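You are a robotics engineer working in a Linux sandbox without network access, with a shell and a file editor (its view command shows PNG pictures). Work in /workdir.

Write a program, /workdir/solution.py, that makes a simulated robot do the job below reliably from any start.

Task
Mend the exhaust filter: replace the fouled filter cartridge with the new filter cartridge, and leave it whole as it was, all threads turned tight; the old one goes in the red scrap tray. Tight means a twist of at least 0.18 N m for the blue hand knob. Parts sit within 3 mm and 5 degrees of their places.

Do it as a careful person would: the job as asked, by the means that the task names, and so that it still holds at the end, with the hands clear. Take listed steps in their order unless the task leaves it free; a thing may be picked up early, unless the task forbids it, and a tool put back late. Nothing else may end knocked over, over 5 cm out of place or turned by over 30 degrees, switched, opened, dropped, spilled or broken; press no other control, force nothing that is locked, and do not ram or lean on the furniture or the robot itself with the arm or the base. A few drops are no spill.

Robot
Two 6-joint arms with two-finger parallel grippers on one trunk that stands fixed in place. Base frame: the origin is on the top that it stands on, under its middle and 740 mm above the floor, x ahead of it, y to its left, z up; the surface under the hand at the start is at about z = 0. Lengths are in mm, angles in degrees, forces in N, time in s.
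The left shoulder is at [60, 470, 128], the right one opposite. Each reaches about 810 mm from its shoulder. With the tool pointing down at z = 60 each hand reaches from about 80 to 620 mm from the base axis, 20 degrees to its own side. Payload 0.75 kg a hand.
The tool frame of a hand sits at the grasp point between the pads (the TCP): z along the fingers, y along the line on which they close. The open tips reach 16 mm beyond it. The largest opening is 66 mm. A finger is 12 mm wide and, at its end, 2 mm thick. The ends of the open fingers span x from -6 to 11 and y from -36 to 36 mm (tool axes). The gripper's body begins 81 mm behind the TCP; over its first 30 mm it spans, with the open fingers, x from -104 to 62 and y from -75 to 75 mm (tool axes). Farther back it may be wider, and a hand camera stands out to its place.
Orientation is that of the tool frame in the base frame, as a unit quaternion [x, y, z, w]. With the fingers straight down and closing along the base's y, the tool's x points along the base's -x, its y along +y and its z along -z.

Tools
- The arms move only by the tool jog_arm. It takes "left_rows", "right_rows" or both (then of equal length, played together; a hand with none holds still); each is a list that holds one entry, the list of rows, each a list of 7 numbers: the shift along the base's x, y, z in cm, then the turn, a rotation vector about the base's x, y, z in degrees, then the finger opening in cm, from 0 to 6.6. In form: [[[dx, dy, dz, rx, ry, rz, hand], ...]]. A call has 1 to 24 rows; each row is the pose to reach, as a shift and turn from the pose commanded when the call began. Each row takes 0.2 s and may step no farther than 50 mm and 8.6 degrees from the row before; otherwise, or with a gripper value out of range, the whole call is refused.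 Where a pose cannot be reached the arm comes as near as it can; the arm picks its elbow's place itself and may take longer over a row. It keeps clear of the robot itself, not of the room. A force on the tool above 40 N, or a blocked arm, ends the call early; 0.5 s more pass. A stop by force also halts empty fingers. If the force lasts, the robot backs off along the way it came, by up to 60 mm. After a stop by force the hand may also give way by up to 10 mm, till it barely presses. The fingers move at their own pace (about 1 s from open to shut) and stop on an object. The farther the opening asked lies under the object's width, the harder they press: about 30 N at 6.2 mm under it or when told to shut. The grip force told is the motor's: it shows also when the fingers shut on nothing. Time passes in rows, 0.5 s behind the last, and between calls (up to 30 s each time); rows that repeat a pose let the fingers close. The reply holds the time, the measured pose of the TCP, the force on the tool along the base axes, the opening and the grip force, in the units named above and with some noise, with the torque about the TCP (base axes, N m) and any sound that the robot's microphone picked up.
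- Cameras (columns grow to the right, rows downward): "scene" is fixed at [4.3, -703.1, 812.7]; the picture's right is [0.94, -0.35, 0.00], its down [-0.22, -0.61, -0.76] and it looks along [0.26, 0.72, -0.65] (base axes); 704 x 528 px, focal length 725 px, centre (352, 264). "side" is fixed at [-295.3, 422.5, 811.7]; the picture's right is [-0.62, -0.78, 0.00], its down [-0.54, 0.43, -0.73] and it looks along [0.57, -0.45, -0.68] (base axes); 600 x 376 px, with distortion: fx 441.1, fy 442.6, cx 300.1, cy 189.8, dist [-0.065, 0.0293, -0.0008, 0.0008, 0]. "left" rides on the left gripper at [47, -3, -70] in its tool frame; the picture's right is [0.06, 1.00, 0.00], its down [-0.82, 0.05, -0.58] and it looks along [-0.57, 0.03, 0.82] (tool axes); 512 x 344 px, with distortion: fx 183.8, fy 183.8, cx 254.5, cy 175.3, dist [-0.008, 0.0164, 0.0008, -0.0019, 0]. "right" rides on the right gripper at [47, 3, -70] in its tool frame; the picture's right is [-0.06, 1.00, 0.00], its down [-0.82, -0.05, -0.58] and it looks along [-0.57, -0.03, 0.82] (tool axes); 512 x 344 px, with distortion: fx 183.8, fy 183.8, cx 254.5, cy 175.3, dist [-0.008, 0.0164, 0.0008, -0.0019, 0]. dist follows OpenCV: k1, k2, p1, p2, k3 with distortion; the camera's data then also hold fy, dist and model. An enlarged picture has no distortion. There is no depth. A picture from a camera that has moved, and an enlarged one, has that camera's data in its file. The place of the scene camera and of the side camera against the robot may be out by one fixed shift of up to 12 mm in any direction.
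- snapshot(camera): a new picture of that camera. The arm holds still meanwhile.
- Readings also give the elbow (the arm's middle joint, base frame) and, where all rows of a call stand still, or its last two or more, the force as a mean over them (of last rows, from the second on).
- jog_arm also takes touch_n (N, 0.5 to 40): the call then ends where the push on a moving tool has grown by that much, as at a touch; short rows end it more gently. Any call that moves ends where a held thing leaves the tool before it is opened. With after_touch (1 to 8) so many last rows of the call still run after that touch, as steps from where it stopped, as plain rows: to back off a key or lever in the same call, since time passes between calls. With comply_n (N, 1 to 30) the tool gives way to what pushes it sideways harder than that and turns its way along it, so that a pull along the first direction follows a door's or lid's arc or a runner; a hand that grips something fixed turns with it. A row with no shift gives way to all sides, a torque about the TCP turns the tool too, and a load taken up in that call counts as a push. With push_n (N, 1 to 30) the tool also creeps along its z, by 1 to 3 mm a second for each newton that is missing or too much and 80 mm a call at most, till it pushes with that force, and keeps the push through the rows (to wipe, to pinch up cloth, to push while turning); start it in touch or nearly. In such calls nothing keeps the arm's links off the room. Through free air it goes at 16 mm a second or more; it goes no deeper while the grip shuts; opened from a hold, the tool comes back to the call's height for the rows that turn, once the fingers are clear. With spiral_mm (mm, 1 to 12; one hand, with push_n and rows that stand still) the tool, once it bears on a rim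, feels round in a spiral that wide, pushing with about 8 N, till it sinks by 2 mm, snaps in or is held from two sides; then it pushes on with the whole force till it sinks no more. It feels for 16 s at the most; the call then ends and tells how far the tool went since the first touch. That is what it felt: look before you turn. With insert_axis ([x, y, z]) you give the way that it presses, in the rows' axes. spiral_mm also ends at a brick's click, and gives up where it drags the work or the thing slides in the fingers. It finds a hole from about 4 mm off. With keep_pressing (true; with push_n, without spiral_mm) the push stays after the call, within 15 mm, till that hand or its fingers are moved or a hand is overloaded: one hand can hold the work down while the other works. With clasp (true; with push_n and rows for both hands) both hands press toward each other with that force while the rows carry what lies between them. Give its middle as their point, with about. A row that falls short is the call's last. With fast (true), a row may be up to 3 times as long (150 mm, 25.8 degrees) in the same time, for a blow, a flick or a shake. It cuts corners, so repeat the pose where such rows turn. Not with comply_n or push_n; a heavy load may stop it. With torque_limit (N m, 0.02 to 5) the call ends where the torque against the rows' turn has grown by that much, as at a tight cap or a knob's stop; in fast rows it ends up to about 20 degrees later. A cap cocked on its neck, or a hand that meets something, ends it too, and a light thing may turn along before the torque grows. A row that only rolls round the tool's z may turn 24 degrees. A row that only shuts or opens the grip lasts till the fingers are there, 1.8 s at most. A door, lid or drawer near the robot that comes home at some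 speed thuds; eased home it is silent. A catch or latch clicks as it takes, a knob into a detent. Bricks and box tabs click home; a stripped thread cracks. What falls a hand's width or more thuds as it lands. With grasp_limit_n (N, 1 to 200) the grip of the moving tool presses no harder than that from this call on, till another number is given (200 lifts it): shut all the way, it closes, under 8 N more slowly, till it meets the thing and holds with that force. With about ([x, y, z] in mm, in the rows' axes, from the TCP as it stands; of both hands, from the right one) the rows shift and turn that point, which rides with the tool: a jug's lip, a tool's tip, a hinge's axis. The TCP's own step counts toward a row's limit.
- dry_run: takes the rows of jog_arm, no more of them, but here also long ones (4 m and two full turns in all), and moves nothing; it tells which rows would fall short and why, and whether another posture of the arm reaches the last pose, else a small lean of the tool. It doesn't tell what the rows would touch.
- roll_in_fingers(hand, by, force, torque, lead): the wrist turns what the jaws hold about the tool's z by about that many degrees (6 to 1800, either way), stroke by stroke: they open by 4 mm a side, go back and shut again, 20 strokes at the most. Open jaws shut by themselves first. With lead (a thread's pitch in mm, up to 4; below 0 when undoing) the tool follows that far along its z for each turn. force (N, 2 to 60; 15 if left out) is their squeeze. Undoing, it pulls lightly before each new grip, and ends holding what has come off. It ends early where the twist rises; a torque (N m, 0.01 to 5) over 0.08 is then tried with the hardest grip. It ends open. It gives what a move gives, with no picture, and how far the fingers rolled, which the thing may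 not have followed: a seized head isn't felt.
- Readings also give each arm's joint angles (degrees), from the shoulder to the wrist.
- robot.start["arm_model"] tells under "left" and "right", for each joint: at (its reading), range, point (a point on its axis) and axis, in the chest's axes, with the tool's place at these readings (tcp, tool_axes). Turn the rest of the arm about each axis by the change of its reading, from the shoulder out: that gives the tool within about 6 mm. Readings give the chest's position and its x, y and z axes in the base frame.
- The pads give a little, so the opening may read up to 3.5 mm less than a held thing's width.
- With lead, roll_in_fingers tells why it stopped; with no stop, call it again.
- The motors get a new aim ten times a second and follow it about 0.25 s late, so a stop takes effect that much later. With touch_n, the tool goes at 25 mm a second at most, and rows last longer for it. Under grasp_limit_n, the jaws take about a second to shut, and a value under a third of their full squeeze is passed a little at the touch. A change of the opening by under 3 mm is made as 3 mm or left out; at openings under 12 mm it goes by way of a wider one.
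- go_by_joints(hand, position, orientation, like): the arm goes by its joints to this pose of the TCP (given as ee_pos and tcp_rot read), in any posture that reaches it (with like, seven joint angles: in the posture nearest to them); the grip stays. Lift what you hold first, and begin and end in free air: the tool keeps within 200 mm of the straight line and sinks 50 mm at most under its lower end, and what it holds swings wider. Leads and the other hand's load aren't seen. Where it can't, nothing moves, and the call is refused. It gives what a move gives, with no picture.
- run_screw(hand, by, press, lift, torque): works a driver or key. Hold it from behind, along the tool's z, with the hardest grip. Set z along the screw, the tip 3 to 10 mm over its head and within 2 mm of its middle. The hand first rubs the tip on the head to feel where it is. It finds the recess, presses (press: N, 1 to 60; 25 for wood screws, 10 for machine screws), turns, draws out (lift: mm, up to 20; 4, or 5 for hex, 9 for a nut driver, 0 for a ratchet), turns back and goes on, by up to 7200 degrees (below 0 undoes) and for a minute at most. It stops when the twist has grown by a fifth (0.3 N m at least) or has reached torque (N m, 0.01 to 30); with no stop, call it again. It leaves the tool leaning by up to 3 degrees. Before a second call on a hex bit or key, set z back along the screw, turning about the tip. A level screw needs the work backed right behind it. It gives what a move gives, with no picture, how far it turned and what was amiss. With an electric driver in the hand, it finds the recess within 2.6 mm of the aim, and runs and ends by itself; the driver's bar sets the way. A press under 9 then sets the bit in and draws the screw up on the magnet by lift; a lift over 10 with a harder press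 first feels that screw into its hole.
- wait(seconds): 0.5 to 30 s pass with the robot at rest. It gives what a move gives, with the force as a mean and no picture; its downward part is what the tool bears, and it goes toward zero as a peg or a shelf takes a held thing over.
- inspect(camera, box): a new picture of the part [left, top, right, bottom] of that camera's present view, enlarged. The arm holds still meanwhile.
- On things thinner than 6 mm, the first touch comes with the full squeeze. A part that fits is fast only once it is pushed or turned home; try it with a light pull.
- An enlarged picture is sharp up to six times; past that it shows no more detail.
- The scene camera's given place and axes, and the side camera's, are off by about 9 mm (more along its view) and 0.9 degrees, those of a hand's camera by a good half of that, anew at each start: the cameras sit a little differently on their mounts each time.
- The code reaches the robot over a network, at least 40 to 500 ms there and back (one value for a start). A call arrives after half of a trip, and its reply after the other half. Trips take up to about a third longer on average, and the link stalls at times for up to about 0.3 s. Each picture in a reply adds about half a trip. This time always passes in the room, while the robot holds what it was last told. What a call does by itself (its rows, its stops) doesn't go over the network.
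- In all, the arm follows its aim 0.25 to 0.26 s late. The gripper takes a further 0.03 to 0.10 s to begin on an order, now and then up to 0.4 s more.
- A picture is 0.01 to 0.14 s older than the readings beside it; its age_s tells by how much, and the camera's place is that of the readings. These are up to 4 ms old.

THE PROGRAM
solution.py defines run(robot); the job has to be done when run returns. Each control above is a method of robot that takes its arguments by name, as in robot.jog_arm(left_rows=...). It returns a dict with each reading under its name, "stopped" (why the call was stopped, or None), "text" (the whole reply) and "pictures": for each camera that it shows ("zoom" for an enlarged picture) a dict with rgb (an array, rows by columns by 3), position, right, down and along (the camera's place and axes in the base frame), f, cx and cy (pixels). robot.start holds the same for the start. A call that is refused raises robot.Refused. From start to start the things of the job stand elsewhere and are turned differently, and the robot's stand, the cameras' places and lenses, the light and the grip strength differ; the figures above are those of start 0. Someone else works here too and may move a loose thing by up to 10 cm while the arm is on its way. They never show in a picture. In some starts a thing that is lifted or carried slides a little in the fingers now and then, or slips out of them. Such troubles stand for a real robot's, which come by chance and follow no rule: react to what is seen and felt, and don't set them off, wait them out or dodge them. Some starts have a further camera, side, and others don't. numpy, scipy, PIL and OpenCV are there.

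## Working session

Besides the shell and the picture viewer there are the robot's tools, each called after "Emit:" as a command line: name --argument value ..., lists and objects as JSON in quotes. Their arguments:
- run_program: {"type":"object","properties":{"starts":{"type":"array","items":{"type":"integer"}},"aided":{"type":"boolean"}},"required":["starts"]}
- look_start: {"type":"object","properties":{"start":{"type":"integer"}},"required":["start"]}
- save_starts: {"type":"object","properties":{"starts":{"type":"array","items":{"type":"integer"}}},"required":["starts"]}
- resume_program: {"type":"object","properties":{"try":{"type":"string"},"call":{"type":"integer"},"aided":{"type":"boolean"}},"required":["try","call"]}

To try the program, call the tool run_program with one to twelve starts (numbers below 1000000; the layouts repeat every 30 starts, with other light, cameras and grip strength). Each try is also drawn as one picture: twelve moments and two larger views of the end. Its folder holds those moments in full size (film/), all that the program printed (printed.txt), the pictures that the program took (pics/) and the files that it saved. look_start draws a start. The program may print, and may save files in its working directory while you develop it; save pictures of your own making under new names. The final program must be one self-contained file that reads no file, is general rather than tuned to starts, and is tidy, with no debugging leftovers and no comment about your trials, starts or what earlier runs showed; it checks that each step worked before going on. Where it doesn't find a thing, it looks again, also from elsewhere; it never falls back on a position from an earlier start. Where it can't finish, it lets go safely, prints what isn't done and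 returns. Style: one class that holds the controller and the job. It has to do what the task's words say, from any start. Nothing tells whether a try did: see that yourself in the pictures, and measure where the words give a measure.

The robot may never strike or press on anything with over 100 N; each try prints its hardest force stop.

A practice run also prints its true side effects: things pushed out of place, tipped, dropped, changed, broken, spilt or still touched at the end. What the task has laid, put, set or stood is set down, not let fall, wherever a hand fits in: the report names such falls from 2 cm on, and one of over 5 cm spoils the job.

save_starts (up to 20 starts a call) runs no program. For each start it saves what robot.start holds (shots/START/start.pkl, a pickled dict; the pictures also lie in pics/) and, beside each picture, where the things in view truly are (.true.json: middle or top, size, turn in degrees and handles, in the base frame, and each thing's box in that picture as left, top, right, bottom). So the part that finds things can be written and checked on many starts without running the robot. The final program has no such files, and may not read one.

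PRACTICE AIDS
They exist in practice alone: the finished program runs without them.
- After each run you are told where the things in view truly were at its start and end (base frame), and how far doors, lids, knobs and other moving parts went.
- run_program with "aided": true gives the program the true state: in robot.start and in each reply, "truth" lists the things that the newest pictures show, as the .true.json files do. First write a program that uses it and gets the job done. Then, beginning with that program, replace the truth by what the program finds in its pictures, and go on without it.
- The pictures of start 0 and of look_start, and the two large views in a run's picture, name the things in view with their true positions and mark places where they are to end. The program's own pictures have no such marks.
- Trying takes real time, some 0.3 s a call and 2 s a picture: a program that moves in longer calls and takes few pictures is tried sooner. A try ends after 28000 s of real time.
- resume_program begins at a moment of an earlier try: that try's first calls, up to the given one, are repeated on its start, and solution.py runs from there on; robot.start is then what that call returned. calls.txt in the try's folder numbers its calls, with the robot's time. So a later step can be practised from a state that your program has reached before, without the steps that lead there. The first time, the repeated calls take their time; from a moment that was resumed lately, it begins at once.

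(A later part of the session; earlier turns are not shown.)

View /workdir/start0/pics/000_scene.png

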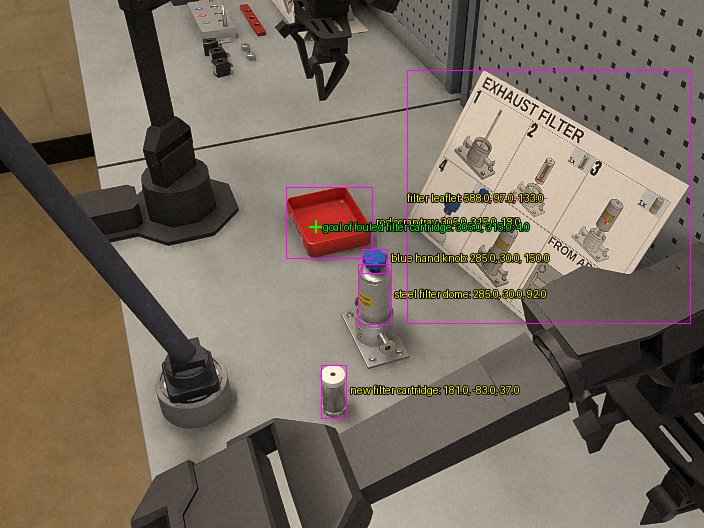

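View /workdir/runs/042_start119/film.png

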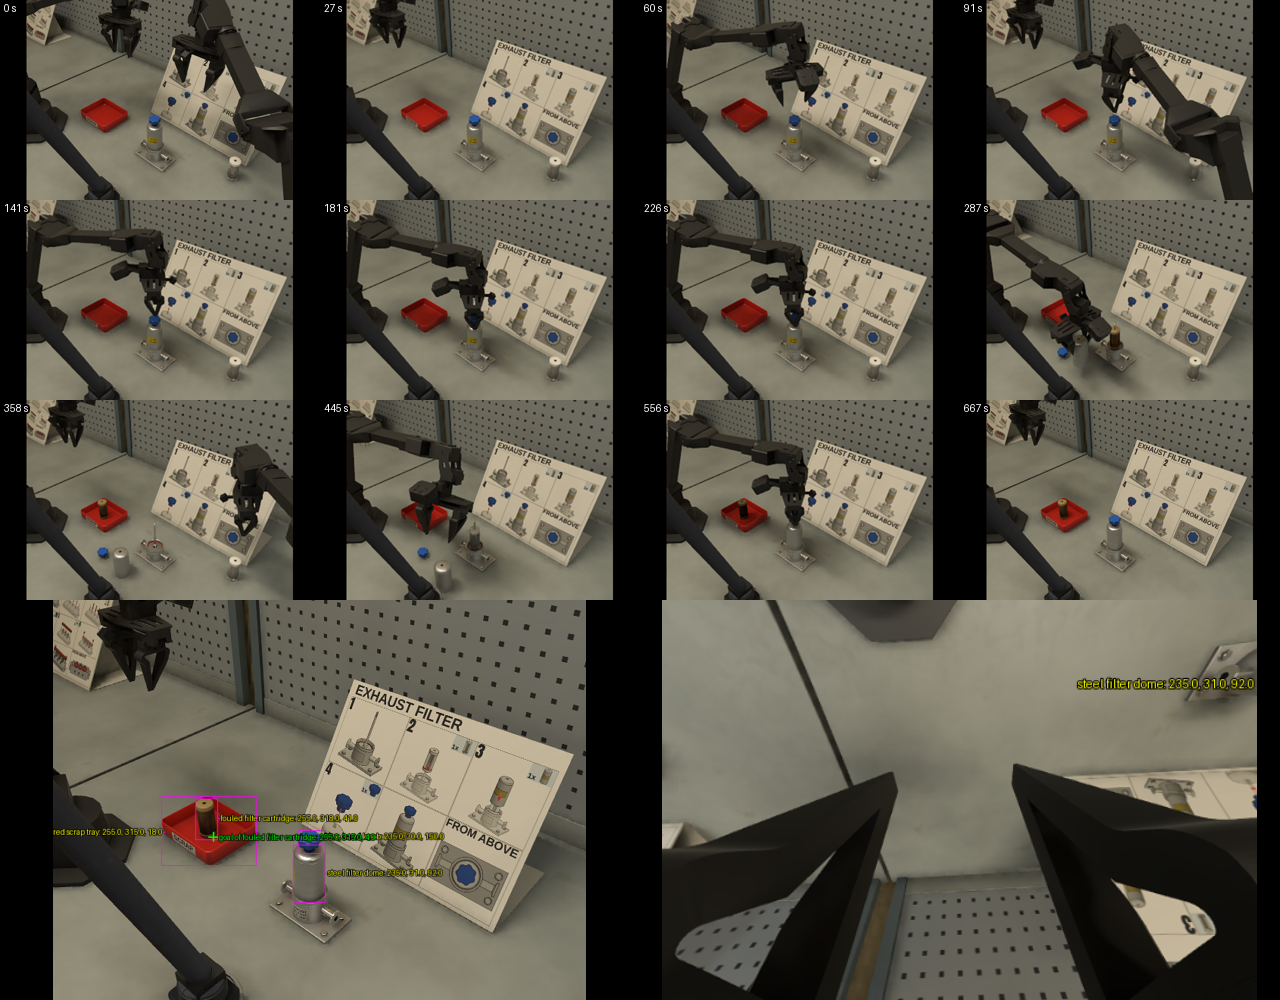

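```bash
cd /workdir; cat build.sh; cat src/p4_job.py
```

```text
#!/bin/bash
cd /workdir/src; cat p1_geometry.py p2_parts.py p4_job.py "$@" > ../solution.py
[ "$1" = d1.py ] && sed -i 's/weight=weighted @ J)/weight=weighted @ J, points=edges.rows[:, :3], good=good)/' ../solution.py
python3 -m py_compile ../solution.py


# ------------------------------------------------------------------ the job

PLAY = np.array([0.1, 0.68, 0.42, 0.18, 0.18, 0.15])    # how far each joint's aim leads before it moves
OFFSET_SPREAD = np.array([1.5, 1.5, 1.5, 2.0, 2.0, 2.0])
MOUNT_SPREAD, SEEN_MOUNT_SPREAD = np.array([4.0, 4.0, 4.0, 0.4, 0.4, 0.4]), np.full(6, 0.4)
OPEN, STROKE = 66.0, 320.0
TRAVEL_HEIGHT, HIGH = 210.0, 305.0    # of the tool: over the filter, and over everything on the table
TWIST_NEEDED, TWIST_AIM = 0.18, 0.36    # N m
SURE = 0.72    # merit of a fit that needs no rival
SHIFTS = [0 * UP] * 2 + [turn(angle * UP)[:, 0] * size    # aims to try, in turn, for a part that goes onto the rod
                         for size in (1.2, 2.4) for angle in (0, 120, 240, 180, 300, 60)]


class FilterJob:
    """Steers both arms by their hand cameras and changes the cartridge."""

    def __init__(self, robot):
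        self.robot = robot
        self.arms = [self.make_arm("left", 1), self.make_arm("right", -1)]
        self.knob = self.make_part("knob", KNOB, seat=KNOB_SEAT, hold=23, balance=18.5, width=34)
        self.dome = self.make_part("dome", DOME, seat=SEAT, hold=64, balance=60, width=47)
        self.old = self.make_part("fouled cartridge", CARTRIDGE, seat=SEAT, hold=60, balance=55, width=32)
        self.new = self.make_part("new cartridge", CARTRIDGE, seat=SEAT, hold=60, balance=55, width=32)
        self.parts = [self.knob, self.dome, self.old, self.new]
        self.base = self.tray = None
        self.tight = False
        self.sightings = []
        self.bare = np.zeros(TABLE.shape[:2], bool)
        self.clutter = np.zeros(TABLE.shape[:2])
        self.clutter_field = clearance_field(self.clutter + 1)

    def make_arm(self, name, side):
        start = self.robot.start
        model = start["arm_model"][name]
        points = np.array([*(model["point"][i] for i in (1, 3, 5)), model["tcp"]])
        return Record(name=name, side=side, shoulder=points[0] + start["chest position"],
                      links=norm(np.diff(points, axis=0), axis=1), offsets=np.zeros(6), sag=np.zeros(6),
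                      mount_spread=MOUNT_SPREAD, home=pointing([230, 400 * side, HIGH]), opening=OPEN, held=None)

    @staticmethod
    def make_part(name, shape, seat, hold, balance, width):
        """seat is the height of the part's place. The fingers take it at hold above its foot if it stands,
        else at balance; width is their opening round it, and gape the opening with which they come to it."""
        return Record(name=name, shape=shape, seat=seat, hold=hold, balance=balance, width=width,
                      gape=min(width + 20, OPEN), pose=None, tried=[])

    # -------------------------------------------------------------- moving

    def wake(self):
        """Learns where the arms stand and where their cameras are said to sit."""
        self.read(self.robot.wait(seconds=0.5))
        for arm in self.arms:
            arm.command = arm_pose(arm, arm.q)
            arm.lens = view_of(self.robot.snapshot(camera=arm.name)["pictures"][arm.name])
            arm.mount = arm.prior_mount = arm.nominal_mount = inv(arm.command) @ arm.lens.pose

    def read(self, reply):
        for arm in self.arms:
            R = Rotation.from_quat(reply[arm.name + "_tcp_rot"]).as_matrix()
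            arm.q = arm_joints(arm, frame(reply[arm.name + "_ee_pos"], R))
            arm.width = reply[arm.name + "_gripper_width"]
            arm.force = np.array(reply[arm.name + "_force"])
            arm.twist = -R[:, 2] @ reply[arm.name + "_wrist_torque"]

    @staticmethod
    def tool(arm):
        """Where the tool truly is."""
        return arm_pose(arm, arm.q + arm.offsets)

    def send(self, arm, moves, end, **options):
        """Runs rows of (shift, turn) that end at this pose; False if the call was stopped on the way."""
        rows = [[*shift / 10, *rotvec, arm.opening / 10] for shift, rotvec in moves]
        reply = self.robot.jog_arm(**{arm.name + "_rows": [np.round(rows, 4).tolist()]}, **options)
        self.read(reply)
        stopped = reply["stopped"] or ""
        short = f"{arm.name} hand out of reach" in reply["text"]
        arm.command = arm_pose(arm, arm.q) if stopped else arm_pose(arm, arm.q + arm.sag) if short else end
        if arm.held and "left the tool" in stopped:
            raise LookupError(f"the {arm.held.name} has slipped")
        return not stopped and not short

    def jog(self, arm, aims):
        """Sends the motors through these poses, with more between any that lie too far apart."""
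        poses = []
        for last, aim in zip([arm.command, *aims], aims):
            way = change_to(last, aim)
            count = int(max(norm(way[:3]) / 48, norm(way[3:]) / 8.4)) + 1
            poses += [nudged(last, way * (i + 1) / count) for i in range(count)]
        for chunk in np.array_split(poses, -(-len(poses) // 24)):
            back = inv(arm.command[:3, :3])
            moves = [((T - arm.command)[:3, 3], turn_of(T[:3, :3] @ back)) for T in chunk]
            if not self.send(arm, moves, chunk[-1]):
                return False
        return True

    def roll(self, arm, angle, pace=22, **options):
        """Turns the last joint alone, by up to pace degrees a row."""
        angles = np.linspace(0, angle, int(np.ceil(abs(angle) / pace)) + 1)[1:]
        moves = [(np.zeros(3), a * arm.command[:3, 2]) for a in angles]
        return self.send(arm, moves, arm.command @ upright((0, 0, 0), angle), **options)

    def set_fingers(self, arm, opening):
        arm.opening = opening
        self.jog(arm, [arm.command] * 2)

    def follow(self, arm, path, free=True):
        """Takes the tool through these poses, each joint's aim leading by its play.

        What the aims still lead by at the end of a move through free air is put down to sag.
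        """
        slack = np.clip((arm_joints(arm, arm.command) - arm.q - arm.sag) / PLAY, -1, 1)
        q, aims = arm.q, []
        for goal in [arm_joints(arm, T) - arm.offsets for T in path]:
            slack = np.clip(slack + (goal - q) / 0.06, -1, 1)
            aims.append(arm_pose(arm, np.clip(goal + arm.sag + slack * PLAY, *JOINT_RANGE)))
            q = goal
        done = self.jog(arm, aims)
        if done and free:
            lead = arm_joints(arm, arm.command) - arm.q
            arm.sag = np.clip(np.clip(arm.sag, lead - PLAY, lead + PLAY), -3, 3)
        return done

    def slide(self, arm, goal, pace=14, free=True):
        """Moves the tool straight to the goal, by up to pace mm a row."""
        begin = self.tool(arm)
        way = change_to(begin, goal)
        shares = eased(max(norm(way[:3]) / pace, norm(way[3:]) / 5))
        return self.follow(arm, [nudged(begin, share * way) for share in shares], free)

    def settle(self, arm, goal, point=(0, 0, 0), across=1.0, along=2.5, tries=6):
        """Moves to the goal and corrects till this point of the tool frame is near enough, or the tool is held up."""
        self.slide(arm, goal)
        for _ in range(tries):
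            miss = change_to(goal, self.tool(arm), point)
            if norm(miss[:2]) < across and abs(miss[2]) < along and norm(miss[3:5]) < max(0.7, across / 2):
                return True
            if miss[2] > 12:
                break
            short = arm_joints(arm, goal) - arm.offsets - arm.q
            begun = arm.q
            self.slide(arm, goal)
            stuck = (np.abs(arm.q - begun) < 0.4 * np.abs(short)) & (np.abs(short) > 0.12)
            arm.sag = arm.sag + 0.6 * stuck * np.clip(short, -0.5, 0.5)
        return False

    def press(self, arm, goal, depth, pace=4):
        """Aims this far below the goal (above it, if negative); by how much the tool falls short."""
        aim = raised(goal, -depth)
        self.slide(arm, aim, pace, free=False)
        return abs(self.tool(arm)[2, 3] - aim[2, 3])

    def ease(self, arm):
        """Takes the strain off the arm where it stands."""
        self.jog(arm, [arm_pose(arm, arm.q + arm.sag)] * 2)

    def travel(self, arm, goal):
        """Moves up, over everything on the table, and down to the goal."""
        self.rest(self.arms[arm is self.arms[0]])
        self.swing(arm, goal)

    def swing(self, arm, goal):
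        for least in (self.safe_height(arm), HIGH):
            height = next((z for z in np.arange(least, HIGH, 24) if self.clears(self.arc(arm, goal, z))), HIGH)
            if self.tool(arm)[2, 3] < height - 12:
                self.slide(arm, raised(self.tool(arm), height - self.tool(arm)[2, 3]), 20)
            if self.follow(arm, self.arc(arm, goal, height)):
                if goal[2, 3] < height:
                    self.slide(arm, goal, 20)
                return
        raise RuntimeError(f"the {arm.name} arm's way is blocked")

    def arc(self, arm, goal, height):
        """The way that the joints take the tool to over the goal, no lower than the height."""
        begin, end = (raised(T, max(0, height - spare - T[2, 3])) for T, spare in ((self.tool(arm), 12), (goal, 0)))
        first, last = arm_joints(arm, begin), arm_joints(arm, end)
        samples = [arm_pose(arm, q) for q in np.linspace(first, last, 9)]
        steps = np.array([change_to(a, b) for a, b in zip(samples, samples[1:])])
        length = 8 * max(norm(steps[:, :3], axis=1).max() / 30, norm(steps[:, 3:], axis=1).max() / 6.5)
        path = [(arm_pose(arm, first + s * (last - first)), begin[2, 3] + s * (end[2, 3] - begin[2, 3]))
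                for s in eased(length)]
        return [raised(T, max(0, z - T[2, 3])) for T, z in path]

    def clears(self, path):
        points = np.vstack([hand_points(OPEN), [0, 0, 65]])
        return all(clearance(self.clutter_field, put(T, points)) > 8 for T in path)

    @staticmethod
    def safe_height(arm):
        return max(TRAVEL_HEIGHT, ROD_TIP + 16 + arm.held.hold) if arm.held else TRAVEL_HEIGHT

    def rest(self, arm):
        if norm((self.tool(arm) - arm.home)[:3, 3]) > 50:
            self.swing(arm, arm.home)

    def go_home(self, arm):
        """Rests the arm and gives its motors an absolute aim, so that later rows count from a known pose."""
        self.rest(arm)
        with suppress(self.robot.Refused):
            self.read(self.robot.go_by_joints(
                hand=arm.name, position=arm.home[:3, 3].tolist(), like=self.robot.start[arm.name + "_joint angles"],
                orientation=Rotation.from_matrix(arm.home[:3, :3]).as_quat().tolist()))
            arm.command = arm.home

    # -------------------------------------------------------------- looking

    def look(self, arm, points=None):
        """A picture from the arm's camera, enlarged round these points if any are given."""
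        if points is None:
            view = view_of(self.robot.snapshot(camera=arm.name)["pictures"][arm.name])
        else:
            arm.lens.pose = self.tool(arm) @ arm.mount
            pixels, size = project(arm.lens, points), arm.lens.size
            box = size * np.clip(np.max(np.ptp(pixels, axis=0) / size), 1 / 5, 1)
            corner = np.clip((pixels.min(0) + pixels.max(0) - box) / 2, 0, size - box)
            reply = self.robot.inspect(camera=arm.name, box=np.rint([*corner, *corner + box]).astype(int).tolist())
            view = view_of(reply["pictures"]["zoom"])
        view.arm, view.q = arm, arm_joints(arm, view.pose @ inv(arm.nominal_mount))
        arm.q = view.q
        view.pose = self.camera_of(view)
        if not arm.held:
            for side in (-1, 1):
                blank(view, put(self.tool(arm), finger_corners(side, arm.width, 6)))
        return view

    @staticmethod
    def camera_of(view):
        return arm_pose(view.arm, view.q + view.arm.offsets) @ view.arm.mount

    def pose_of(self, part):
        holder = next((arm for arm in self.arms if arm.held is part), None)
        return self.tool(holder) @ holder.grip if holder else part.pose

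    def hiders(self, subject):
        """The (shape, pose) pairs that may stand between a camera and the subject."""
        known = [(part.shape, self.pose_of(part)) for part in self.parts
                 if part is not subject and part.pose is not None]
        return known + [(CUP, self.base)] if self.base is not None else known

    def sight(self, arm, part, span=10):
        """Looks at a part where it is thought to be; its fitted pose, or None if it isn't there."""
        prior, others = self.pose_of(part), self.hiders(part)
        if self.on_rod(prior) and part is not self.knob:
            others.append((BASE, self.base))
        view = self.look(arm, surround(part.shape, prior, span + 3))
        steady = arm.held is not part and lean_of(prior) < 10
        spread = (4, 4, 3, 1, 1, 20) if steady else (3, 3, 4, 3, 3, 20)
        choices = [[raised(prior, rise) for rise in (-4, 0, 4)]]
        if arm.held is part:
            choices.append([self.tool(arm) @ frame([0, 0, slide], turn([0, swing, 0])) @ arm.grip
                            for slide in (-14, -7, 0, 7, 14) for swing in (-24, -16, -8, 0, 8, 16, 24)])
        for priors in choices:
            seen = match(view, part.shape, turned(part.shape, priors), span, spread, others)
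            if part is not arm.held and part is not self.old and not self.on_rod(prior):
                seen = right_way_round(view, part.shape, seen, spread, others)
            if seen.support * min(1, 0.5 + seen.shown) > 0.5:
                return seen.pose
        return None

    def sight_loose(self, arm, part, spot):
        """Looks closely at a spot of the table for the part, resting in any way; the merit and pose of the best fit."""
        shape = part.shape
        view = self.look(arm, surround(shape, upright(spot), 12 + shape.length / 2))
        best, pose = 0.0, None
        for lean, first in [(lean, first) for lean in shape.leans for first in ((0, 180) if lean % 180 else (0,))]:
            priors = turned(shape, rests(shape, spot, lean, np.arange(first, first + 180, 600 / shape.length)))
            span, sway = (14 + shape.length / 4, 6) if lean % 180 else (16, 1)
            seen = match(view, shape, priors, span, (4, 4, 3, sway, sway, 20), self.hiders(part))
            merit = seen.support * min(1, seen.shown / 0.8) - abs(lowest(shape, seen.pose) - 1) / 50
            alike = shape is not CARTRIDGE or is_brown(view, seen.pose) == (part is self.old)
            if merit > best and alike and self.has_room(put(seen.pose, shape.middle) * (1, 1, 0)):
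                best, pose = merit, seen.pose
            if lean == 0 and best > SURE:
                break
        return best, pose

    def sight_around(self, arm, part, spot):
        """Looks over the table round the spot; the part's pose if it is there, else None."""
< truncated lines 284-660 >
...arm, self.hold_pose(part, part.pose, way), part.pose[:3, 2]
        part.tried.append(tool)
        above = surround(part.shape, part.pose, 0)[:, 2].max() - tool[2, 3] + 20
        arm.opening = part.gape
        self.travel(arm, raised(tool, above + 40))
        for rise in (above + 6, 0):
            self.take_in(arm, part)
            if axis @ part.pose[:3, 2] < 0:
                return self.pick(part, place)
            goal = raised(self.hold_pose(part, part.pose, way), rise)
            self.settle(arm, goal, across=1.5, tries=3)
            if norm((self.tool(arm) - goal)[:3, 3]) > 7:
                raise LookupError(f"the way to the {part.name} is blocked")
        self.grasp(arm, part)
        part.tried.clear()
        self.lift(arm)
        return arm

    def shove(self, part):
        """Slowly pushes a fallen part away from what it lies against."""
        arm, (first, *_, last) = self.plan_shove(part)
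        arm.opening = 0
        self.travel(arm, raised(first, 60))
        self.settle(arm, raised(first, 50), across=1.5, tries=3)
        self.slide(arm, first, 7)
        self.slide(arm, last, 4, free=False)
        self.slide(arm, raised(last, 70))
        part.pose = frame((last - first)[:3, 3]) @ part.pose
        part.tried.clear()

    def take_in(self, arm, part):
        """Checks that a resting part is where it is thought to be, and notes just where."""
        seen = self.sight(arm, part)
        if seen is None or not self.on_rod(seen) and abs(lowest(part.shape, seen) - self.floor_at(seen[:3, 3])) > 8:
            raise LookupError(f"the {part.name} is not where it was")
        part.pose = upright(seen[:3, 3], yaw_of(part.pose)) if stands(seen) else seen

    def grasp(self, arm, part):
        self.set_fingers(arm, 0)
        if abs(arm.width - part.width) > 5:
            self.set_fingers(arm, part.gape)
            raise LookupError(f"the {part.name} is not between the fingers")
        arm.held, arm.grip = part, inv(self.tool(arm)) @ part.pose

    def lift(self, arm):
        tool = self.tool(arm)
        self.slide(arm, raised(tool, self.safe_height(arm) - tool[2, 3]), 9, free=False)
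        self.check_grip(arm)

    def check_grip(self, arm):
        """Sees how the held part sits in the fingers."""
        part = arm.held
        if arm.width < part.width - 8:
            raise LookupError(f"the {part.name} has slipped")
        seen = self.sight(arm, part, span=7)
        if seen is not None:
            arm.grip = inv(self.tool(arm)) @ seen @ upright((0, 0, 0), -yaw_of(inv(self.pose_of(part)) @ seen))

    def release(self, arm):
        """Lets go of the held part and draws the hand back over it."""
        part = arm.held
        self.ease(arm)
        part.pose, arm.held = self.pose_of(part), None
        self.set_fingers(arm, part.gape)
        top = surround(part.shape, part.pose, 0)[:, 2].max()
        self.slide(arm, raised(self.tool(arm), top + 55 - self.tool(arm)[2, 3]))

    def set_down(self, arm, place):
        """Puts the held part at the place and lets go once it rests there; False if something is in the way."""
        part = arm.held
        self.travel(arm, raised(place, 50) @ inv(arm.grip))
        self.check_grip(arm)
        tool = place @ inv(arm.grip)
        self.settle(arm, raised(tool, 45), across=4, along=4, tries=2)
        free = arm.force[2]
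        if self.press(arm, tool, -10, pace=7) > 10 or arm.force[2] > free + 14:
            self.lift(arm)
            return False
        free = arm.force[2]
        for depth in (2, 6, 10):
            if self.press(arm, tool, depth) > 4 or arm.force[2] > free + 11:
                break
        self.release(arm)
        part.pose = frame([*part.pose[:2, 3], place[2, 3]], place[:3, :3])
        self.take_in(arm, part)
        return True

    def set_aside(self, arm):
        for _ in range(4):
            place = self.free_place(arm, arm.held)
            if self.set_down(arm, place):
                return
            self.bare &= distances_from(place[:3, 3]) > 50
        raise RuntimeError(f"the {arm.held.name} could not be set down")

    def scrap(self, arm):
        """Stands the held part in the scrap tray, in its middle if that is free."""
        part = arm.held
        for x in (0, 0, 30, -30):
            self.find_tray()
            place = self.tray @ frame([x, 0, TRAY_FLOOR])
            if self.set_down(arm, self.best_pose(arm, part, arm.grip, place, self.obstacles(part))[1]):
                return self.find_tray()
        raise RuntimeError(f"the {part.name} could not be set down in the tray")

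    def in_tray(self, part):
        middle = put(part.pose, part.shape.middle)
        return beyond(self.tray, TRAY_SIZE, middle) < -10 and lowest(part.shape, part.pose) < 14

    def seated(self, part):
        pose = self.pose_of(part)
        return self.on_rod(pose) and pose[2, 3] < part.seat + 3.5

    def seat_of(self, part):
        return raised(self.base, part.seat)

    def place_of(self, part):
        return raised(self.tray, TRAY_FLOOR) if part is self.old else self.seat_of(part)

    def sight_base(self, arm):
        """How the filter's base lies as this arm sees it from where it is now."""
        view = self.look(arm, surround(BASE, self.base, 10))
        seen = match(view, BASE, [self.base], 6, (2, 2, 2, 0.5, 0.5, 1), self.hiders(None))
        return seen.pose if seen.support > 0.5 else self.base

    def line_up(self, arm):
        """Holds the part just over the rod; gives the pose at which it would be seated."""
        part = arm.held
        seat = self.best_pose(arm, part, arm.grip, self.seat_of(part), None)[1]
        over = raised(seat, ROD_TIP + 12 - part.seat) @ inv(arm.grip)
        aside = max((frame(over[:3, 1] * step) @ over for step in (-45, 45)), key=lambda T: reach_margin(arm, T))
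        self.travel(arm, aside)
        seat = self.sight_base(arm) @ inv(self.base) @ seat
        self.slide(arm, over)
        self.check_grip(arm)
        self.settle(arm, raised(seat, ROD_TIP + 7 - part.seat) @ inv(arm.grip), arm.grip[:3, 3], 1.0, 3)
        return seat

    def thread(self, arm):
        """Lowers the held cartridge or dome over the rod onto its seat."""
        part = arm.held
        seat = self.line_up(arm)
        length = part.shape.length
        before = raised(seat, ROD_TIP - length + 13 - part.seat)
        self.slide(arm, before @ inv(arm.grip), 6, free=False)
        for shift in SHIFTS:
            self.check_grip(arm)
            self.settle(arm, frame(shift) @ before @ inv(arm.grip), put(arm.grip, length * UP), 0.7, 3)
            self.press(arm, frame(shift) @ seat @ inv(arm.grip), 0.01 if part is self.dome else -16)
            if self.pose_of(part)[2, 3] < ROD_TIP - length - 3:
                self.press(arm, seat @ inv(arm.grip), 5)
                self.check_grip(arm)
                if self.seated(part):
                    self.release(arm)
                    return self.take_in(arm, part)
            self.slide(arm, before @ inv(arm.grip), 6, free=False)
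        raise RuntimeError(f"the {part.name} would not go onto the rod")

    # -------------------------------------------------------------- the knob

    def knob_tool(self, arm, pose, roll):
        """The tool pose that holds the knob at its pose, at this angle of the last joint."""
        q = arm_joints(arm, pointing(put(pose, self.knob.hold * UP)))
        return arm_pose(arm, [*q[:5], roll])

    def comes_off(self, arm):
        """Pulls lightly at the held knob; True if it is seen to rise with the hand."""
        tool = self.tool(arm)
        for pull in (8, 13, 18):
            self.press(arm, tool, -pull)
            rise = self.tool(arm)[2, 3] - tool[2, 3]
            if rise > 5 or arm.force[2] < -13:
                break
        if rise > 2:
            self.check_grip(arm)
            if self.pose_of(self.knob)[2, 3] > THREAD_TOP + 1.8:
                return True
        self.ease(arm)
        return False

    def take_knob(self, arm, roll):
        """Takes a fresh hold of the knob on the rod, with the last joint at this angle."""
        arm.opening = self.knob.gape
        if arm.held:
            arm.held = None
            self.set_fingers(arm, self.knob.gape)
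            self.roll(arm, roll - arm.q[5] - arm.offsets[5])
        else:
            self.travel(arm, raised(self.knob_tool(arm, self.knob.pose, roll), 40))
        self.settle(arm, self.knob_tool(arm, self.knob.pose, roll), across=1.2, along=2, tries=4)
        self.grasp(arm, self.knob)

    def turn_knob(self, arm, angle, pace=22, **options):
        """Turns the held knob clockwise by this angle and keeps count of its height."""
        begun = arm.q[5]
        done = self.roll(arm, angle, pace, **options)
        self.knob.pose = raised(self.knob.pose, (begun - arm.q[5]) * PITCH / 360)
        return done

    def unscrew(self):
        """Turns the knob off the rod and lifts it; gives the arm."""
        arm = self.nearest_arm(self.base[:3, 3])
        for _ in range(16):
            self.take_knob(arm, STROKE / 2)
            self.turn_knob(arm, -STROKE)
            if self.knob.pose[2, 3] > KNOB_SEAT + 3 and self.comes_off(arm):
                self.lift(arm)
                return arm
        raise RuntimeError("the knob would not come off")

    def start_thread(self, arm):
        """Sets the held knob on the rod and turns it till the thread holds it."""
        for shift in SHIFTS:
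            seat = frame(shift) @ self.line_up(arm)
            tool = raised(seat, THREAD_TOP - KNOB_SEAT) @ inv(arm.grip)
            self.settle(arm, raised(tool, 8), arm.grip[:3, 3], 0.7, 2)
            self.press(arm, tool, 5)
            self.roll(arm, STROKE, 15)
            self.ease(arm)
            if not self.comes_off(arm):
                self.knob.pose = raised(self.base, THREAD_TOP - PITCH * STROKE / 360)
                return
        raise RuntimeError("the knob's thread would not take")

    def screw(self, arm):
        """Starts the held knob on the rod, runs it down and tightens it."""
        self.start_thread(arm)
        while self.knob.pose[2, 3] > KNOB_SEAT + 1.8 * PITCH:
            self.take_knob(arm, -STROKE / 2)
            self.turn_knob(arm, STROKE)
        self.tighten(arm)

    def run_down(self, arm, running):
        """Turns the held knob slowly for one stroke and notes the twists; True once it bears on the dome."""
        while arm.q[5] < 100:
            if not self.turn_knob(arm, 60, 4, torque_limit=0.12) or running and arm.twist > np.median(running) + 0.15:
                return True
            running.append(arm.twist)
        return False

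    def tighten(self, arm):
        """Turns the knob on the rod till the twist, less what it took running free, is well over the need."""
        running = []
        for _ in range(12):
            self.take_knob(arm, -STROKE / 2)
            if self.knob.pose[2, 3] > KNOB_SEAT + 4:
                self.press(arm, self.tool(arm), 4)
            if not self.run_down(arm, running):
                continue
            free, twist = np.median(running or [0.1]), 0.0
            for _ in range(16):
                if twist < TWIST_AIM and arm.q[5] < 165:
                    self.turn_knob(arm, 3, 3)
                    twist = max(twist, arm.twist - free)
            off_dome = put(self.tool(arm), hand_points(arm.width)[:4])[:, 2].min() > KNOB_SEAT + 2
            if twist > TWIST_NEEDED + 0.08 and off_dome:
                self.release(arm)
                self.take_in(arm, self.knob)
                self.tight = True
                return
        raise RuntimeError("the knob would not come tight")

    # -------------------------------------------------------------- the job

    def recover(self, part):
        """After a slip or a miss: frees the hands and finds the part again."""
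        for arm in self.arms:
            if arm.held:
                part.pose, arm.held = self.pose_of(part), None
                self.set_fingers(arm, part.gape)
            arm.opening = OPEN
        self.locate(part)

    def carry(self, part, finish):
        """Takes the part and has finish put it in its place; if the hold doesn't suit that, it is set aside."""
        place = self.place_of(part)
        arm = self.pick(part, place)
        if stands(part.pose) and self.best_pose(arm, part, arm.grip, place, None)[0] < np.inf:
            finish(arm)
        else:
            self.set_aside(arm)

    def persist(self, part, step, done):
        """Repeats a step with this part till it is done, finding the part again whenever it is lost."""
        for _ in range(20):
            try:
                step()
            except LookupError:
                self.recover(part)
            if done(part):
                return
        raise RuntimeError(f"the {part.name} could not be brought to its place")

    def refit_knob(self):
        if self.on_rod(self.knob.pose):
            self.tighten(self.nearest_arm(self.base[:3, 3]))
        else:
            self.carry(self.knob, self.screw)

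    def steps(self):
        """The job in its order: what to do, with which part, how, and how to tell that it is done."""
        knob, dome, old, new = self.parts

        def off(part):
            return not self.on_rod(part.pose)

        return [
            ("take the knob off", knob, lambda: self.set_aside(self.unscrew()), off),
            ("take the dome off", dome, lambda: self.set_aside(self.pick(dome, None)), off),
            ("put the fouled cartridge in the tray", old, lambda: self.carry(old, self.scrap), self.in_tray),
            ("fit the new cartridge", new, lambda: self.carry(new, self.thread), self.seated),
            ("fit the dome", dome, lambda: self.carry(dome, self.thread), self.seated),
            ("screw the knob tight", knob, self.refit_knob, lambda _: self.tight)]

    def withdraw(self):
        """Sets down whatever a hand still holds and takes both hands clear."""
        for arm in self.arms:
            with suppress(LookupError, RuntimeError, self.robot.Refused):
                if arm.held is self.knob and self.on_rod(self.knob.pose) and self.pose_of(self.knob)[2, 3] < ROD_TIP:
                    self.release(arm)
                elif arm.held:
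                    self.set_aside(arm)
            with suppress(LookupError, RuntimeError, self.robot.Refused):
                self.rest(arm)

    def work(self):
        todo = self.steps()
        self.wake()
        try:
            for arm in self.arms:
                self.go_home(arm)
            self.survey()
            while todo:
                self.persist(*todo[0][1:])
                del todo[0]
            print("The cartridge is changed and the knob is tight.")
        except (RuntimeError, self.robot.Refused) as trouble:
            print(f"Stopped because {trouble}. Not done: {', '.join(step[0] for step in todo)}.")
        self.withdraw()
```

```bash
cd /workdir; sed -n 280,665p src/p4_job.py
```

```text
        self.travel(arm, self.watch_pose(arm, spot))
        view = self.look(arm)
        best, pose = 0.5, None
        for lean in (0,) if part is self.knob else (0, 90):
            places = guesses([view], part.shape, lean, spot, 170, self.hiders(part))
            for place in [place for place in places if self.has_room(place)][:2]:
                merit, seen = self.sight_loose(arm, part, place)
                if merit > best:
                    best, pose = merit, seen
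                if best > SURE:
                    return pose
        return pose

    # -------------------------------------------------------------- getting to know the place

    def survey(self):
        views = []
        for y in (190, 110, 270):
            for arm in self.arms:
                for x in (320, 200, 80):
                    self.travel(arm, pointing([x, y * arm.side, 320]))
                    views.append(self.look(arm))
                self.sight_fingers(arm, [view for view in views if view.arm is arm])
            if self.find_filter(views):
                break
        else:
            raise RuntimeError("the filter was not found")
        for view in views:
            view.pose = self.camera_of(view)
        self.find_tray(views)
        self.locate(self.new, views)
        self.map_table(views)

    @staticmethod
    def sight_fingers(arm, views):
        """Sees from the open fingers in the arm's own views just how its camera sits on the hand."""
        changes = []
        for view in map(copy, views):
            view.clear, view.pose = np.ones_like(view.clear), arm.home @ arm.nominal_mount
            priors = [frame(view.pose[:3, 2] * depth) @ arm.home for depth in range(-20, 21, 5)]
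            seen = match(view, FINGERS, priors, 16, (8, 8, 8, 0.4, 0.4, 0.4))
            if seen.support > 0.8:
                changes.append(change_to(arm.nominal_mount, inv(seen.pose) @ view.pose))
        if changes:
            arm.mount = arm.prior_mount = nudged(arm.nominal_mount, np.median(changes, axis=0))
            arm.mount_spread = SEEN_MOUNT_SPREAD

    def knob_places(self, views):
        """Where blue spots of the knob's size would lie if they were the filter's knob, likeliest first."""
        spots = []
        for view in views:
            blue = (tint(cv2.GaussianBlur(view.rgb, (0, 0), 0.8), BLUE) > 0.55).astype(np.uint8)
            _, _, stats, centres = cv2.connectedComponentsWithStats(blue)
            for area, centre in zip(stats[1:, cv2.CC_STAT_AREA], centres[1:]):
                place = point_at(view, centre, KNOB_SEAT + 18)
                size = area / (np.pi * (17 * scale_at(view, place)) ** 2)
                if 0.5 < size < 2 and 80 < place[0] < 450 and abs(place[1]) < 350:
                    spots.append(place * (1, 1, 0))
        places = []
        while spots:
            near = max((norm(np.array(spots) - spot, axis=1) < 35 for spot in spots), key=np.sum)
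            places.append(np.mean(np.array(spots)[near], axis=0))
            spots = list(np.array(spots)[~near])
        return places

    def nearest_arm(self, point):
        return min(self.arms, key=lambda arm: norm(point - arm.shoulder))

    @staticmethod
    def watch_pose(arm, point, height=HIGH, roll=None):
        """A pose at this height that points the tool at the point.

        The camera looks along the base's x unless the last joint is given a roll.
        """
        heading = np.degrees(np.arctan2(*(point - arm.shoulder)[1::-1]))
        for tilt in range(0, 60, 5):
            pose = pointing(point, heading, tilt) @ frame([0, 0, (point[2] - height) / np.cos(np.radians(tilt))])
            if reach_margin(arm, pose) > 5:
                break
        return pose @ upright((0, 0, 0), heading if roll is None else roll * arm.side)

    def find_filter(self, views):
        """Finds the filter and, from its look in many pictures, how the arms' readings are out."""
        def sighted(arm, height, roll):
            self.travel(arm, self.watch_pose(arm, put(self.base, 70 * UP), height, roll))
            corners = [surround(BASE, self.base, 25 if self.sightings else 35), surround(KNOB, self.knob.pose, 15)]
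            return self.sight_filter(self.look(arm, np.vstack(corners)))

        for place in self.knob_places(views)[:3]:
            self.place_filter(upright(place))
            near = self.nearest_arm(place)
            if any(sighted(near, HIGH, roll) for roll in (0, 90)):
                for arm in (near, self.arms[near is self.arms[0]]):
                    for roll in (-60, 50, 160):
                        sighted(arm, 240, roll)
                for view in views:
                    self.sight_filter(view)
                return True
        return False

    def place_filter(self, base):
        self.base = base
        for part in (self.knob, self.dome, self.old):
            part.pose = raised(base, part.seat)

    def sight_filter(self, view):
        """Fits the shut filter's knob and plate in the view and takes them into the calibration."""
        view.pose = self.camera_of(view)
        knobs = turned(KNOB, [raised(self.knob.pose, rise) for rise in (-12, 0, 12)])
        knob = match(view, KNOB, knobs, 30, (8, 8, 8, 3, 3, 20))
        if knob.support < 0.5:
            return False
        shift = frame(put(knob.pose, KNOB.middle) - put(self.knob.pose, KNOB.middle))
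        yaws = range(-6, 7, 3) if self.sightings else range(-90, 90, 5)
        plates = [shift @ self.base @ upright((0, 0, 0), yaw) for yaw in yaws]
        others = [(shape, shift @ pose) for shape, pose in self.hiders(None)]
        plate = match(view, BASE, plates, 16, (8, 8, 8, 3, 3, 4), others)
        if plate.support < 0.6:
            return False
        if not self.sightings:
            self.base = upright(self.base[:3, 3], yaw_of(plate.pose))
        for seen, shape, seat, radius, loose in ((knob, KNOB, KNOB_SEAT, 17, 1e4), (plate, BASE, 0, 60, 0.02)):
            ray = put(seen.pose, shape.middle) - view.pose[:3, 3]
            depth = 0.4 * ray / scale_at(view, put(seen.pose, shape.middle)) / radius
            doubt = inv(seen.weight + 1e-4 * np.eye(6)) + np.diag([0.09, 0.09, 0.09, loose, loose, loose])
            doubt[:3, :3] += np.outer(depth, depth)
            self.sightings.append(Record(view=view, pose=inv(view.pose) @ seen.pose, seat=seat, pivot=shape.middle,
                                         whiten=np.linalg.cholesky(inv(doubt)).T))
        self.calibrate()
        return True

    def calibrate(self):
        """Solves for the joints' offsets, the cameras' mounts and the filter's place."""
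        spread = np.concatenate([np.r_[OFFSET_SPREAD, arm.mount_spread] for arm in self.arms])

        def misses(x):
            for arm, own in zip(self.arms, x[3:].reshape(2, 12)):
                arm.offsets, arm.mount = own[:6], nudged(frame(), own[6:]) @ arm.prior_mount
            self.place_filter(upright([*x[:2], 0], x[2]))
            rows = [s.whiten @ change_to(self.camera_of(s.view) @ s.pose, raised(self.base, s.seat), s.pivot)
                    for s in self.sightings]
            return np.concatenate([*(row / (1 + row @ row / 16) ** 0.25 for row in rows), x[3:] / spread])

        guess = [self.base[:2, 3], [yaw_of(self.base)]]
        for arm in self.arms:
            guess += [arm.offsets, change_to(frame(), arm.mount @ inv(arm.prior_mount))]
        misses(least_squares(misses, np.concatenate(guess), method="lm", max_nfev=400).x)

    def map_table(self, views):
        """Works out which cells of the table are bare, and what height to allow for over the others."""
        bare, taken = np.zeros((2, *TABLE.shape[:2]))
        for view in views:
            plain, black = bare_pixels(view)
            bare += top_view(view, plain)
            taken += top_view(view, ~plain & ~black, others=self.hiders(None))
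        self.bare = ndimage.binary_closing(bare > 2 * taken, iterations=2)
        known = (distances_from(self.base[:3, 3]) < 75) | (distances_from(self.new.pose[:3, 3]) < 50) | \
            (beyond(self.tray, TRAY_SIZE, TABLE) < 30) | (distances_from(np.zeros(3)) < 80)
        self.clutter = clutter_heights(~self.bare & ~known & ((taken > 0) | (TABLE[..., 0] > 300)))
        self.clutter_field = clearance_field(np.maximum(self.clutter, 1))

    def find_tray(self, views=()):
        """Finds the scrap tray in the views or, failing that, by looking from several sides."""
        seen = tray_in(views)
        for shift in ((0, -120), (0, -120), (-90, -60), (90, -120), (0, 60), (-90, 60), (90, 60), (0, -350)):
            if seen.unlike < 0.22:
                break
            near = next(T for T in (seen.pose, self.tray, frame([250, 250, 0])) if T is not None)[:3, 3]
            arm = self.nearest_arm(near)
            self.travel(arm, self.watch_pose(arm, near + (*shift, 0)))
            seen = tray_in([self.look(arm)])
        if seen.unlike > 0.35:
            raise RuntimeError("the scrap tray was not found")
        self.tray = seen.pose

    def has_room(self, spot):
        """Whether a part could be at this spot without being inside the mast, the filter or another thing."""
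        taken = [put(part.pose, part.shape.middle) for part in self.parts if part.pose is not None]
        return beyond(self.base, (40, 110), spot) > 10 and norm(spot) > 45 and \
            clearance(self.clutter_field, spot[None] + 60 * UP) > 0 and all(norm((spot - t)[:2]) > 25 for t in taken)

    def find_on_rod(self, part):
        arm = self.nearest_arm(self.base[:3, 3])
        self.travel(arm, self.watch_pose(arm, put(self.base, 70 * UP), 240))
        for rise in (2, 14, 27):
            part.pose = raised(self.seat_of(part), rise)
            part.pose = self.sight(arm, part, span=6)
            if part.pose is not None and self.on_rod(part.pose):
                return True
        part.pose = None
        return False

    def locate(self, part, views=()):
        """Finds a part: on the rod, where it last was or the views suggest, or by looking all over the table."""
        last = self.base[:3, 3] if part.pose is None else put(part.pose, part.shape.middle) * (1, 1, 0)
        if part.pose is not None and norm(last - self.base[:3, 3]) < 60 and self.find_on_rod(part):
            return
        part.pose = None
        likely = guesses(views, part.shape, 0, np.array([200, 0, 0]), 380, self.hiders(part))
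        likely = [spot for spot in likely if self.has_room(spot)][:2] or [last]
        spots = [np.array([x, y, 0]) for x in (20, 170, 320) for y in (-380, -230, -80, 70, 220, 370)]
        for spot in likely + sorted(spots, key=lambda spot: norm(spot - likely[0])):
            part.pose = self.sight_around(self.nearest_arm(spot), part, spot)
            if part.pose is not None:
                return
        raise RuntimeError(f"the {part.name} was not found")

    # -------------------------------------------------------------- planning

    def obstacles(self, but):
        """The clearance field of everything but this part."""
        heights = self.clutter.copy()
        mast, rod = distances_from(np.zeros(3)), distances_from(self.base[:3, 3])
        columns = [*((distances_from(arm.shoulder) < 100, 330) for arm in self.arms),
                   (mast < 47, 50), (mast < 36, 110), (beyond(frame([-60, 0, 0]), (150, 44), TABLE) < 0, 330),
                   (np.abs(beyond(self.tray, TRAY_SIZE, TABLE) + 2) < 5, TRAY_RIM),
                   (beyond(self.base, (28, 123), TABLE) < 0, 42), (rod < 30, RIM), (rod < 8, ROD_TIP)]
        for part in self.parts:
            if part is not but and part.pose is not None:
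                corners = surround(part.shape, part.pose, 0)
                middle = put(part.pose, part.shape.middle)
                columns.append((distances_from(middle) < norm((corners - middle)[:, :2], axis=1).max(),
                                corners[:, 2].max()))
        for cells, height in columns:
            heights[cells] = np.maximum(heights[cells], height)
        return clearance_field(heights)

    def on_rod(self, pose):
        return norm((pose - self.base)[:2, 3]) < 8 and pose[2, 3] > SEAT - 10

    def floor_at(self, point):
        """The height of what a thing at this point rests on."""
        return TRAY_FLOOR * (beyond(self.tray, TRAY_SIZE, point) < 0 or beyond(self.base, (67, 123), point) < 0)

    def hold_pose(self, part, pose, way):
        """The tool pose that holds the part, resting at the pose, in this way, with the fingertips off the table.

        For a part that lies, the way's yaw counts from its heading, and its sway is a turn about its axis.
        """
        point = put(pose, way.along * UP)
        R = pointing(point, way.yaw + lies(pose) * heading_of(pose), way.tilt)[:3, :3]
        tool = frame(point, turn(way.sway * pose[:3, 2]) @ R)
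        sunk = max(0, self.floor_at(point) + 3 - put(tool, hand_points(part.gape)[:4])[:, 2].min())
        back = UP - tool[:3, 2]
        return frame(back / back[2] * sunk) @ tool

    def tool_cost(self, arm, part, tool, field, shut=False):
        """How awkward it is to bring the hand down to this pose; infinite if it can't be done."""
        points = put(tool, hand_points(0 if shut else part.gape))
        top = max(TRAVEL_HEIGHT, ROD_TIP + 16 + part.hold) - tool[2, 3]
        reach = min(reach_margin(arm, tool), reach_margin(arm, raised(tool, top)))
        room = np.inf if field is None else min(clearance(field, points), clearance(field, wrist_line(arm, tool)) - 50)
        if reach < 0 or room < 3 or points[:4, 2].min() < -3 or points[12:, 2].min() < 6:
            return np.inf
        facing = np.degrees(np.arctan2(tool[1, 1], -tool[0, 1])) - 90
        return max(0, 12 - reach) + max(0, 30 - room) + 6 * max(0, 10 - room) + abs(wrap(facing)) / 25

    def retaking_cost(self, part, pose, field):
        """How awkward it will be to take the part up from this pose: from over its top if it lies, else plumb."""
        angles = ((0, -36), (180, 36)) if lies(pose) else ((0, 0), (120, 0), (-120, 0))
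        ways = [Record(along=part.balance, yaw=yaw, tilt=tilt, sway=0) for yaw, tilt in angles]
        return min(80, *(self.tool_cost(arm, part, self.hold_pose(part, pose, way), field)
                         for arm in self.arms for way in ways))

    def best_pose(self, arm, part, grip, place, field):
        """The cost and the pose of the held part at the place, spun to suit the arm best."""
        if not self.on_rod(place):
            poses = [spun(place, yaw) for yaw in range(0, 360, 15)]
            costs = [self.tool_cost(arm, part, pose @ inv(grip), field) for pose in poses]
            if lies(place) and field is not None:
                costs = np.add(costs, [self.retaking_cost(part, pose, field) for pose in poses])
        elif part is self.knob:
            poses = [upright(place[:3, 3], yaw_of(self.knob_tool(arm, place, -STROKE / 2) @ grip))]
            askew = lean_of(grip) < 173 or norm(put(grip, part.hold * UP)[:2]) > 4.5
            costs = [np.inf if askew else self.tool_cost(arm, part, poses[0] @ inv(grip), None)]
        else:
            poses = [spun(place, yaw) for yaw in range(0, 360, 15)]
            costs = [self.tool_cost(arm, part, pose @ inv(grip), None) + 30 * (part is self.dome and i > 0)
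                     for i, pose in enumerate(poses)]
        return min(costs), poses[int(np.argmin(costs))]

    def onward_cost(self, arm, part, grip, place, field):
        """How awkward it will be to bring the part, held this way, to the place; a stop on the way counts much."""
        cost = self.best_pose(arm, part, grip, place, field)[0] if place is not None and stands(part.pose) else np.inf
        for lean in part.shape.leans:
            if cost == np.inf:
                aside = laid(part.shape, grip, np.array([250, 200 * arm.side, 0]), lean)
                cost = self.best_pose(arm, part, grip, aside, None)[0] + tilt_cost(lean_of(aside @ inv(grip)) - 180)
                cost += 3 * lean + 100 * (place is not None)
        return cost

    def ways(self, part):
        """The ways to take a resting part, in groups that differ by their yaw alone."""
        alongs, sways, tilts, yaws = [part.balance], [0], range(-48, 49, 6), range(-180, 180, 15)
        if stands(part.pose):
            alongs, tilts = [part.hold], range(0, 41, 8)
        elif lies(part.pose):
            sways, yaws = np.array([0, -0.4, 0.4]) * part.width, (0, 180)
            if part is not self.knob:
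                alongs += [part.shape.length - part.balance, 12, part.shape.length - 16]
        return [[Record(arm=arm, along=along, sway=sway, tilt=tilt, yaw=yaw,
                        cost=abs(along - alongs[0]) + 2 * abs(sway) + tilt_cost(tilt)) for yaw in yaws]
                for along, sway, tilt, arm in product(alongs, sways, tilts, self.arms)]

    def plan_pick(self, part, place):
        """The way to take the part, so that it can go on to the place; None if there is no way."""
        field = self.obstacles(part)
        near = None if self.on_rod(part.pose) else field
        plans = []
        for group in self.ways(part):
            tools = [self.hold_pose(part, part.pose, way) for way in group]
            costs = [self.tool_cost(way.arm, part, tool, near) + way.cost +
                     sum(max(0, 50 - 2 * norm(change_to(tool, failed))) for failed in part.tried)
                     for way, tool in zip(group, tools)]
            plans += [(costs[i], group[i], tools[i]) for i in np.argsort(costs)[:4]]
        least, best = np.inf, None
        for cost, way, tool in sorted(plans, key=lambda plan: plan[0]):
            if cost < least:
                cost += self.onward_cost(way.arm, part, inv(tool) @ part.pose, place, field)
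                least, best = (cost, way) if cost < least else (least, best)
        return best

    def plan_shove(self, part):
        """The arm and the tool's path for a push with shut fingers that brings the part into the open."""
        field, corners = self.obstacles(part), surround(part.shape, part.pose, 0)
        middle = put(part.pose, part.shape.middle)
        least, best = np.inf, None
        for heading, length in product(range(0, 360, 15), (30, 60, 100)):
            ahead = turn(heading * UP)[:, 0]
            behind = middle + ahead * (np.min((corners - middle) @ ahead) - 18)
            behind[2] = self.floor_at(behind) + 22
            rooms = [clearance(field, corners + share * length * ahead) for share in (0, 0.5, 1)]
            if rooms[2] < rooms[0] + 3 or rooms[1] < rooms[0] - 3:
                continue
            for arm, yaw, tilt in product(self.arms, range(0, 360, 30), (0, 15, 30, 45)):
                path = [pointing(behind + d * ahead, yaw, tilt) for d in np.linspace(0, 14 + length, 4)]
                cost = max(self.tool_cost(arm, part, tool, field, shut=True) for tool in path) + \
                    tilt_cost(tilt) + length / 3 - 2 * min(rooms[2], 35)
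                least, best = (cost, (arm, path)) if cost < least else (least, best)
        if best is None:
            raise RuntimeError(f"no hand can take the {part.name} where it is")
        return best

    def free_place(self, arm, part):
        """A pose on bare table, as upright as may be, at which the held part can be left and taken up again."""
        field = self.obstacles(part)
        room = np.minimum(ndimage.distance_transform_edt(self.bare) * CELL, field[..., 0])
        taker = self.nearest_arm(self.place_of(part)[:3, 3])
        shortcomings = [4 * (100 - room), 130 - TABLE[..., 0], distances_from(arm.shoulder) - 420,
                        6 * (distances_from(taker.shoulder) - 495)]
        for lean in part.shape.leans:
            cost = distances_from(self.base[:3, 3]) + np.maximum(0, shortcomings).sum(0)
            cost[room < 45] = np.inf
            places = []
            while len(places) < 30 and np.isfinite(cost.min()):
                spot = TABLE[np.unravel_index(np.argmin(cost), cost.shape)]
                awkward, pose = self.best_pose(arm, part, arm.grip, laid(part.shape, arm.grip, spot, lean), field)
                if not lean and lean_of(pose @ inv(arm.grip)) < 173:
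                    awkward += self.retaking_cost(part, pose, field) / 2
                places.append((awkward + cost.min() / 15 if awkward < 60 + lean else np.inf, pose))
                cost[distances_from(spot) < 30] = np.inf
                if awkward < 15:
                    break
            least, pose = min(places, key=lambda place: place[0], default=(np.inf, None))
            if least < np.inf:
                return pose
        raise RuntimeError(f"there is no room to set the {part.name} down")

    # -------------------------------------------------------------- handling

    def pick(self, part, place):
        """Takes the part in a way that suits the place it will go to, and lifts it; gives the arm."""
        way = self.plan_pick(part, place) if len(part.tried) < 6 or self.on_rod(part.pose) else None
        if way is None:
            self.shove(part)
            raise LookupError(f"the {part.name} had to be pushed")
        arm, tool, axis = way.arm, self.hold_pose(part, part.pose, way), part.pose[:3, 2]
        part.tried.append(tool)
        above = surround(part.shape, part.pose, 0)[:, 2].max() - tool[2, 3] + 20
        arm.opening = part.gape
        self.travel(arm, raised(tool, above + 40))
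        for rise in (above + 6, 0):
            self.take_in(arm, part)
            if axis @ part.pose[:3, 2] < 0:
                return self.pick(part, place)
            goal = raised(self.hold_pose(part, part.pose, way), rise)
```

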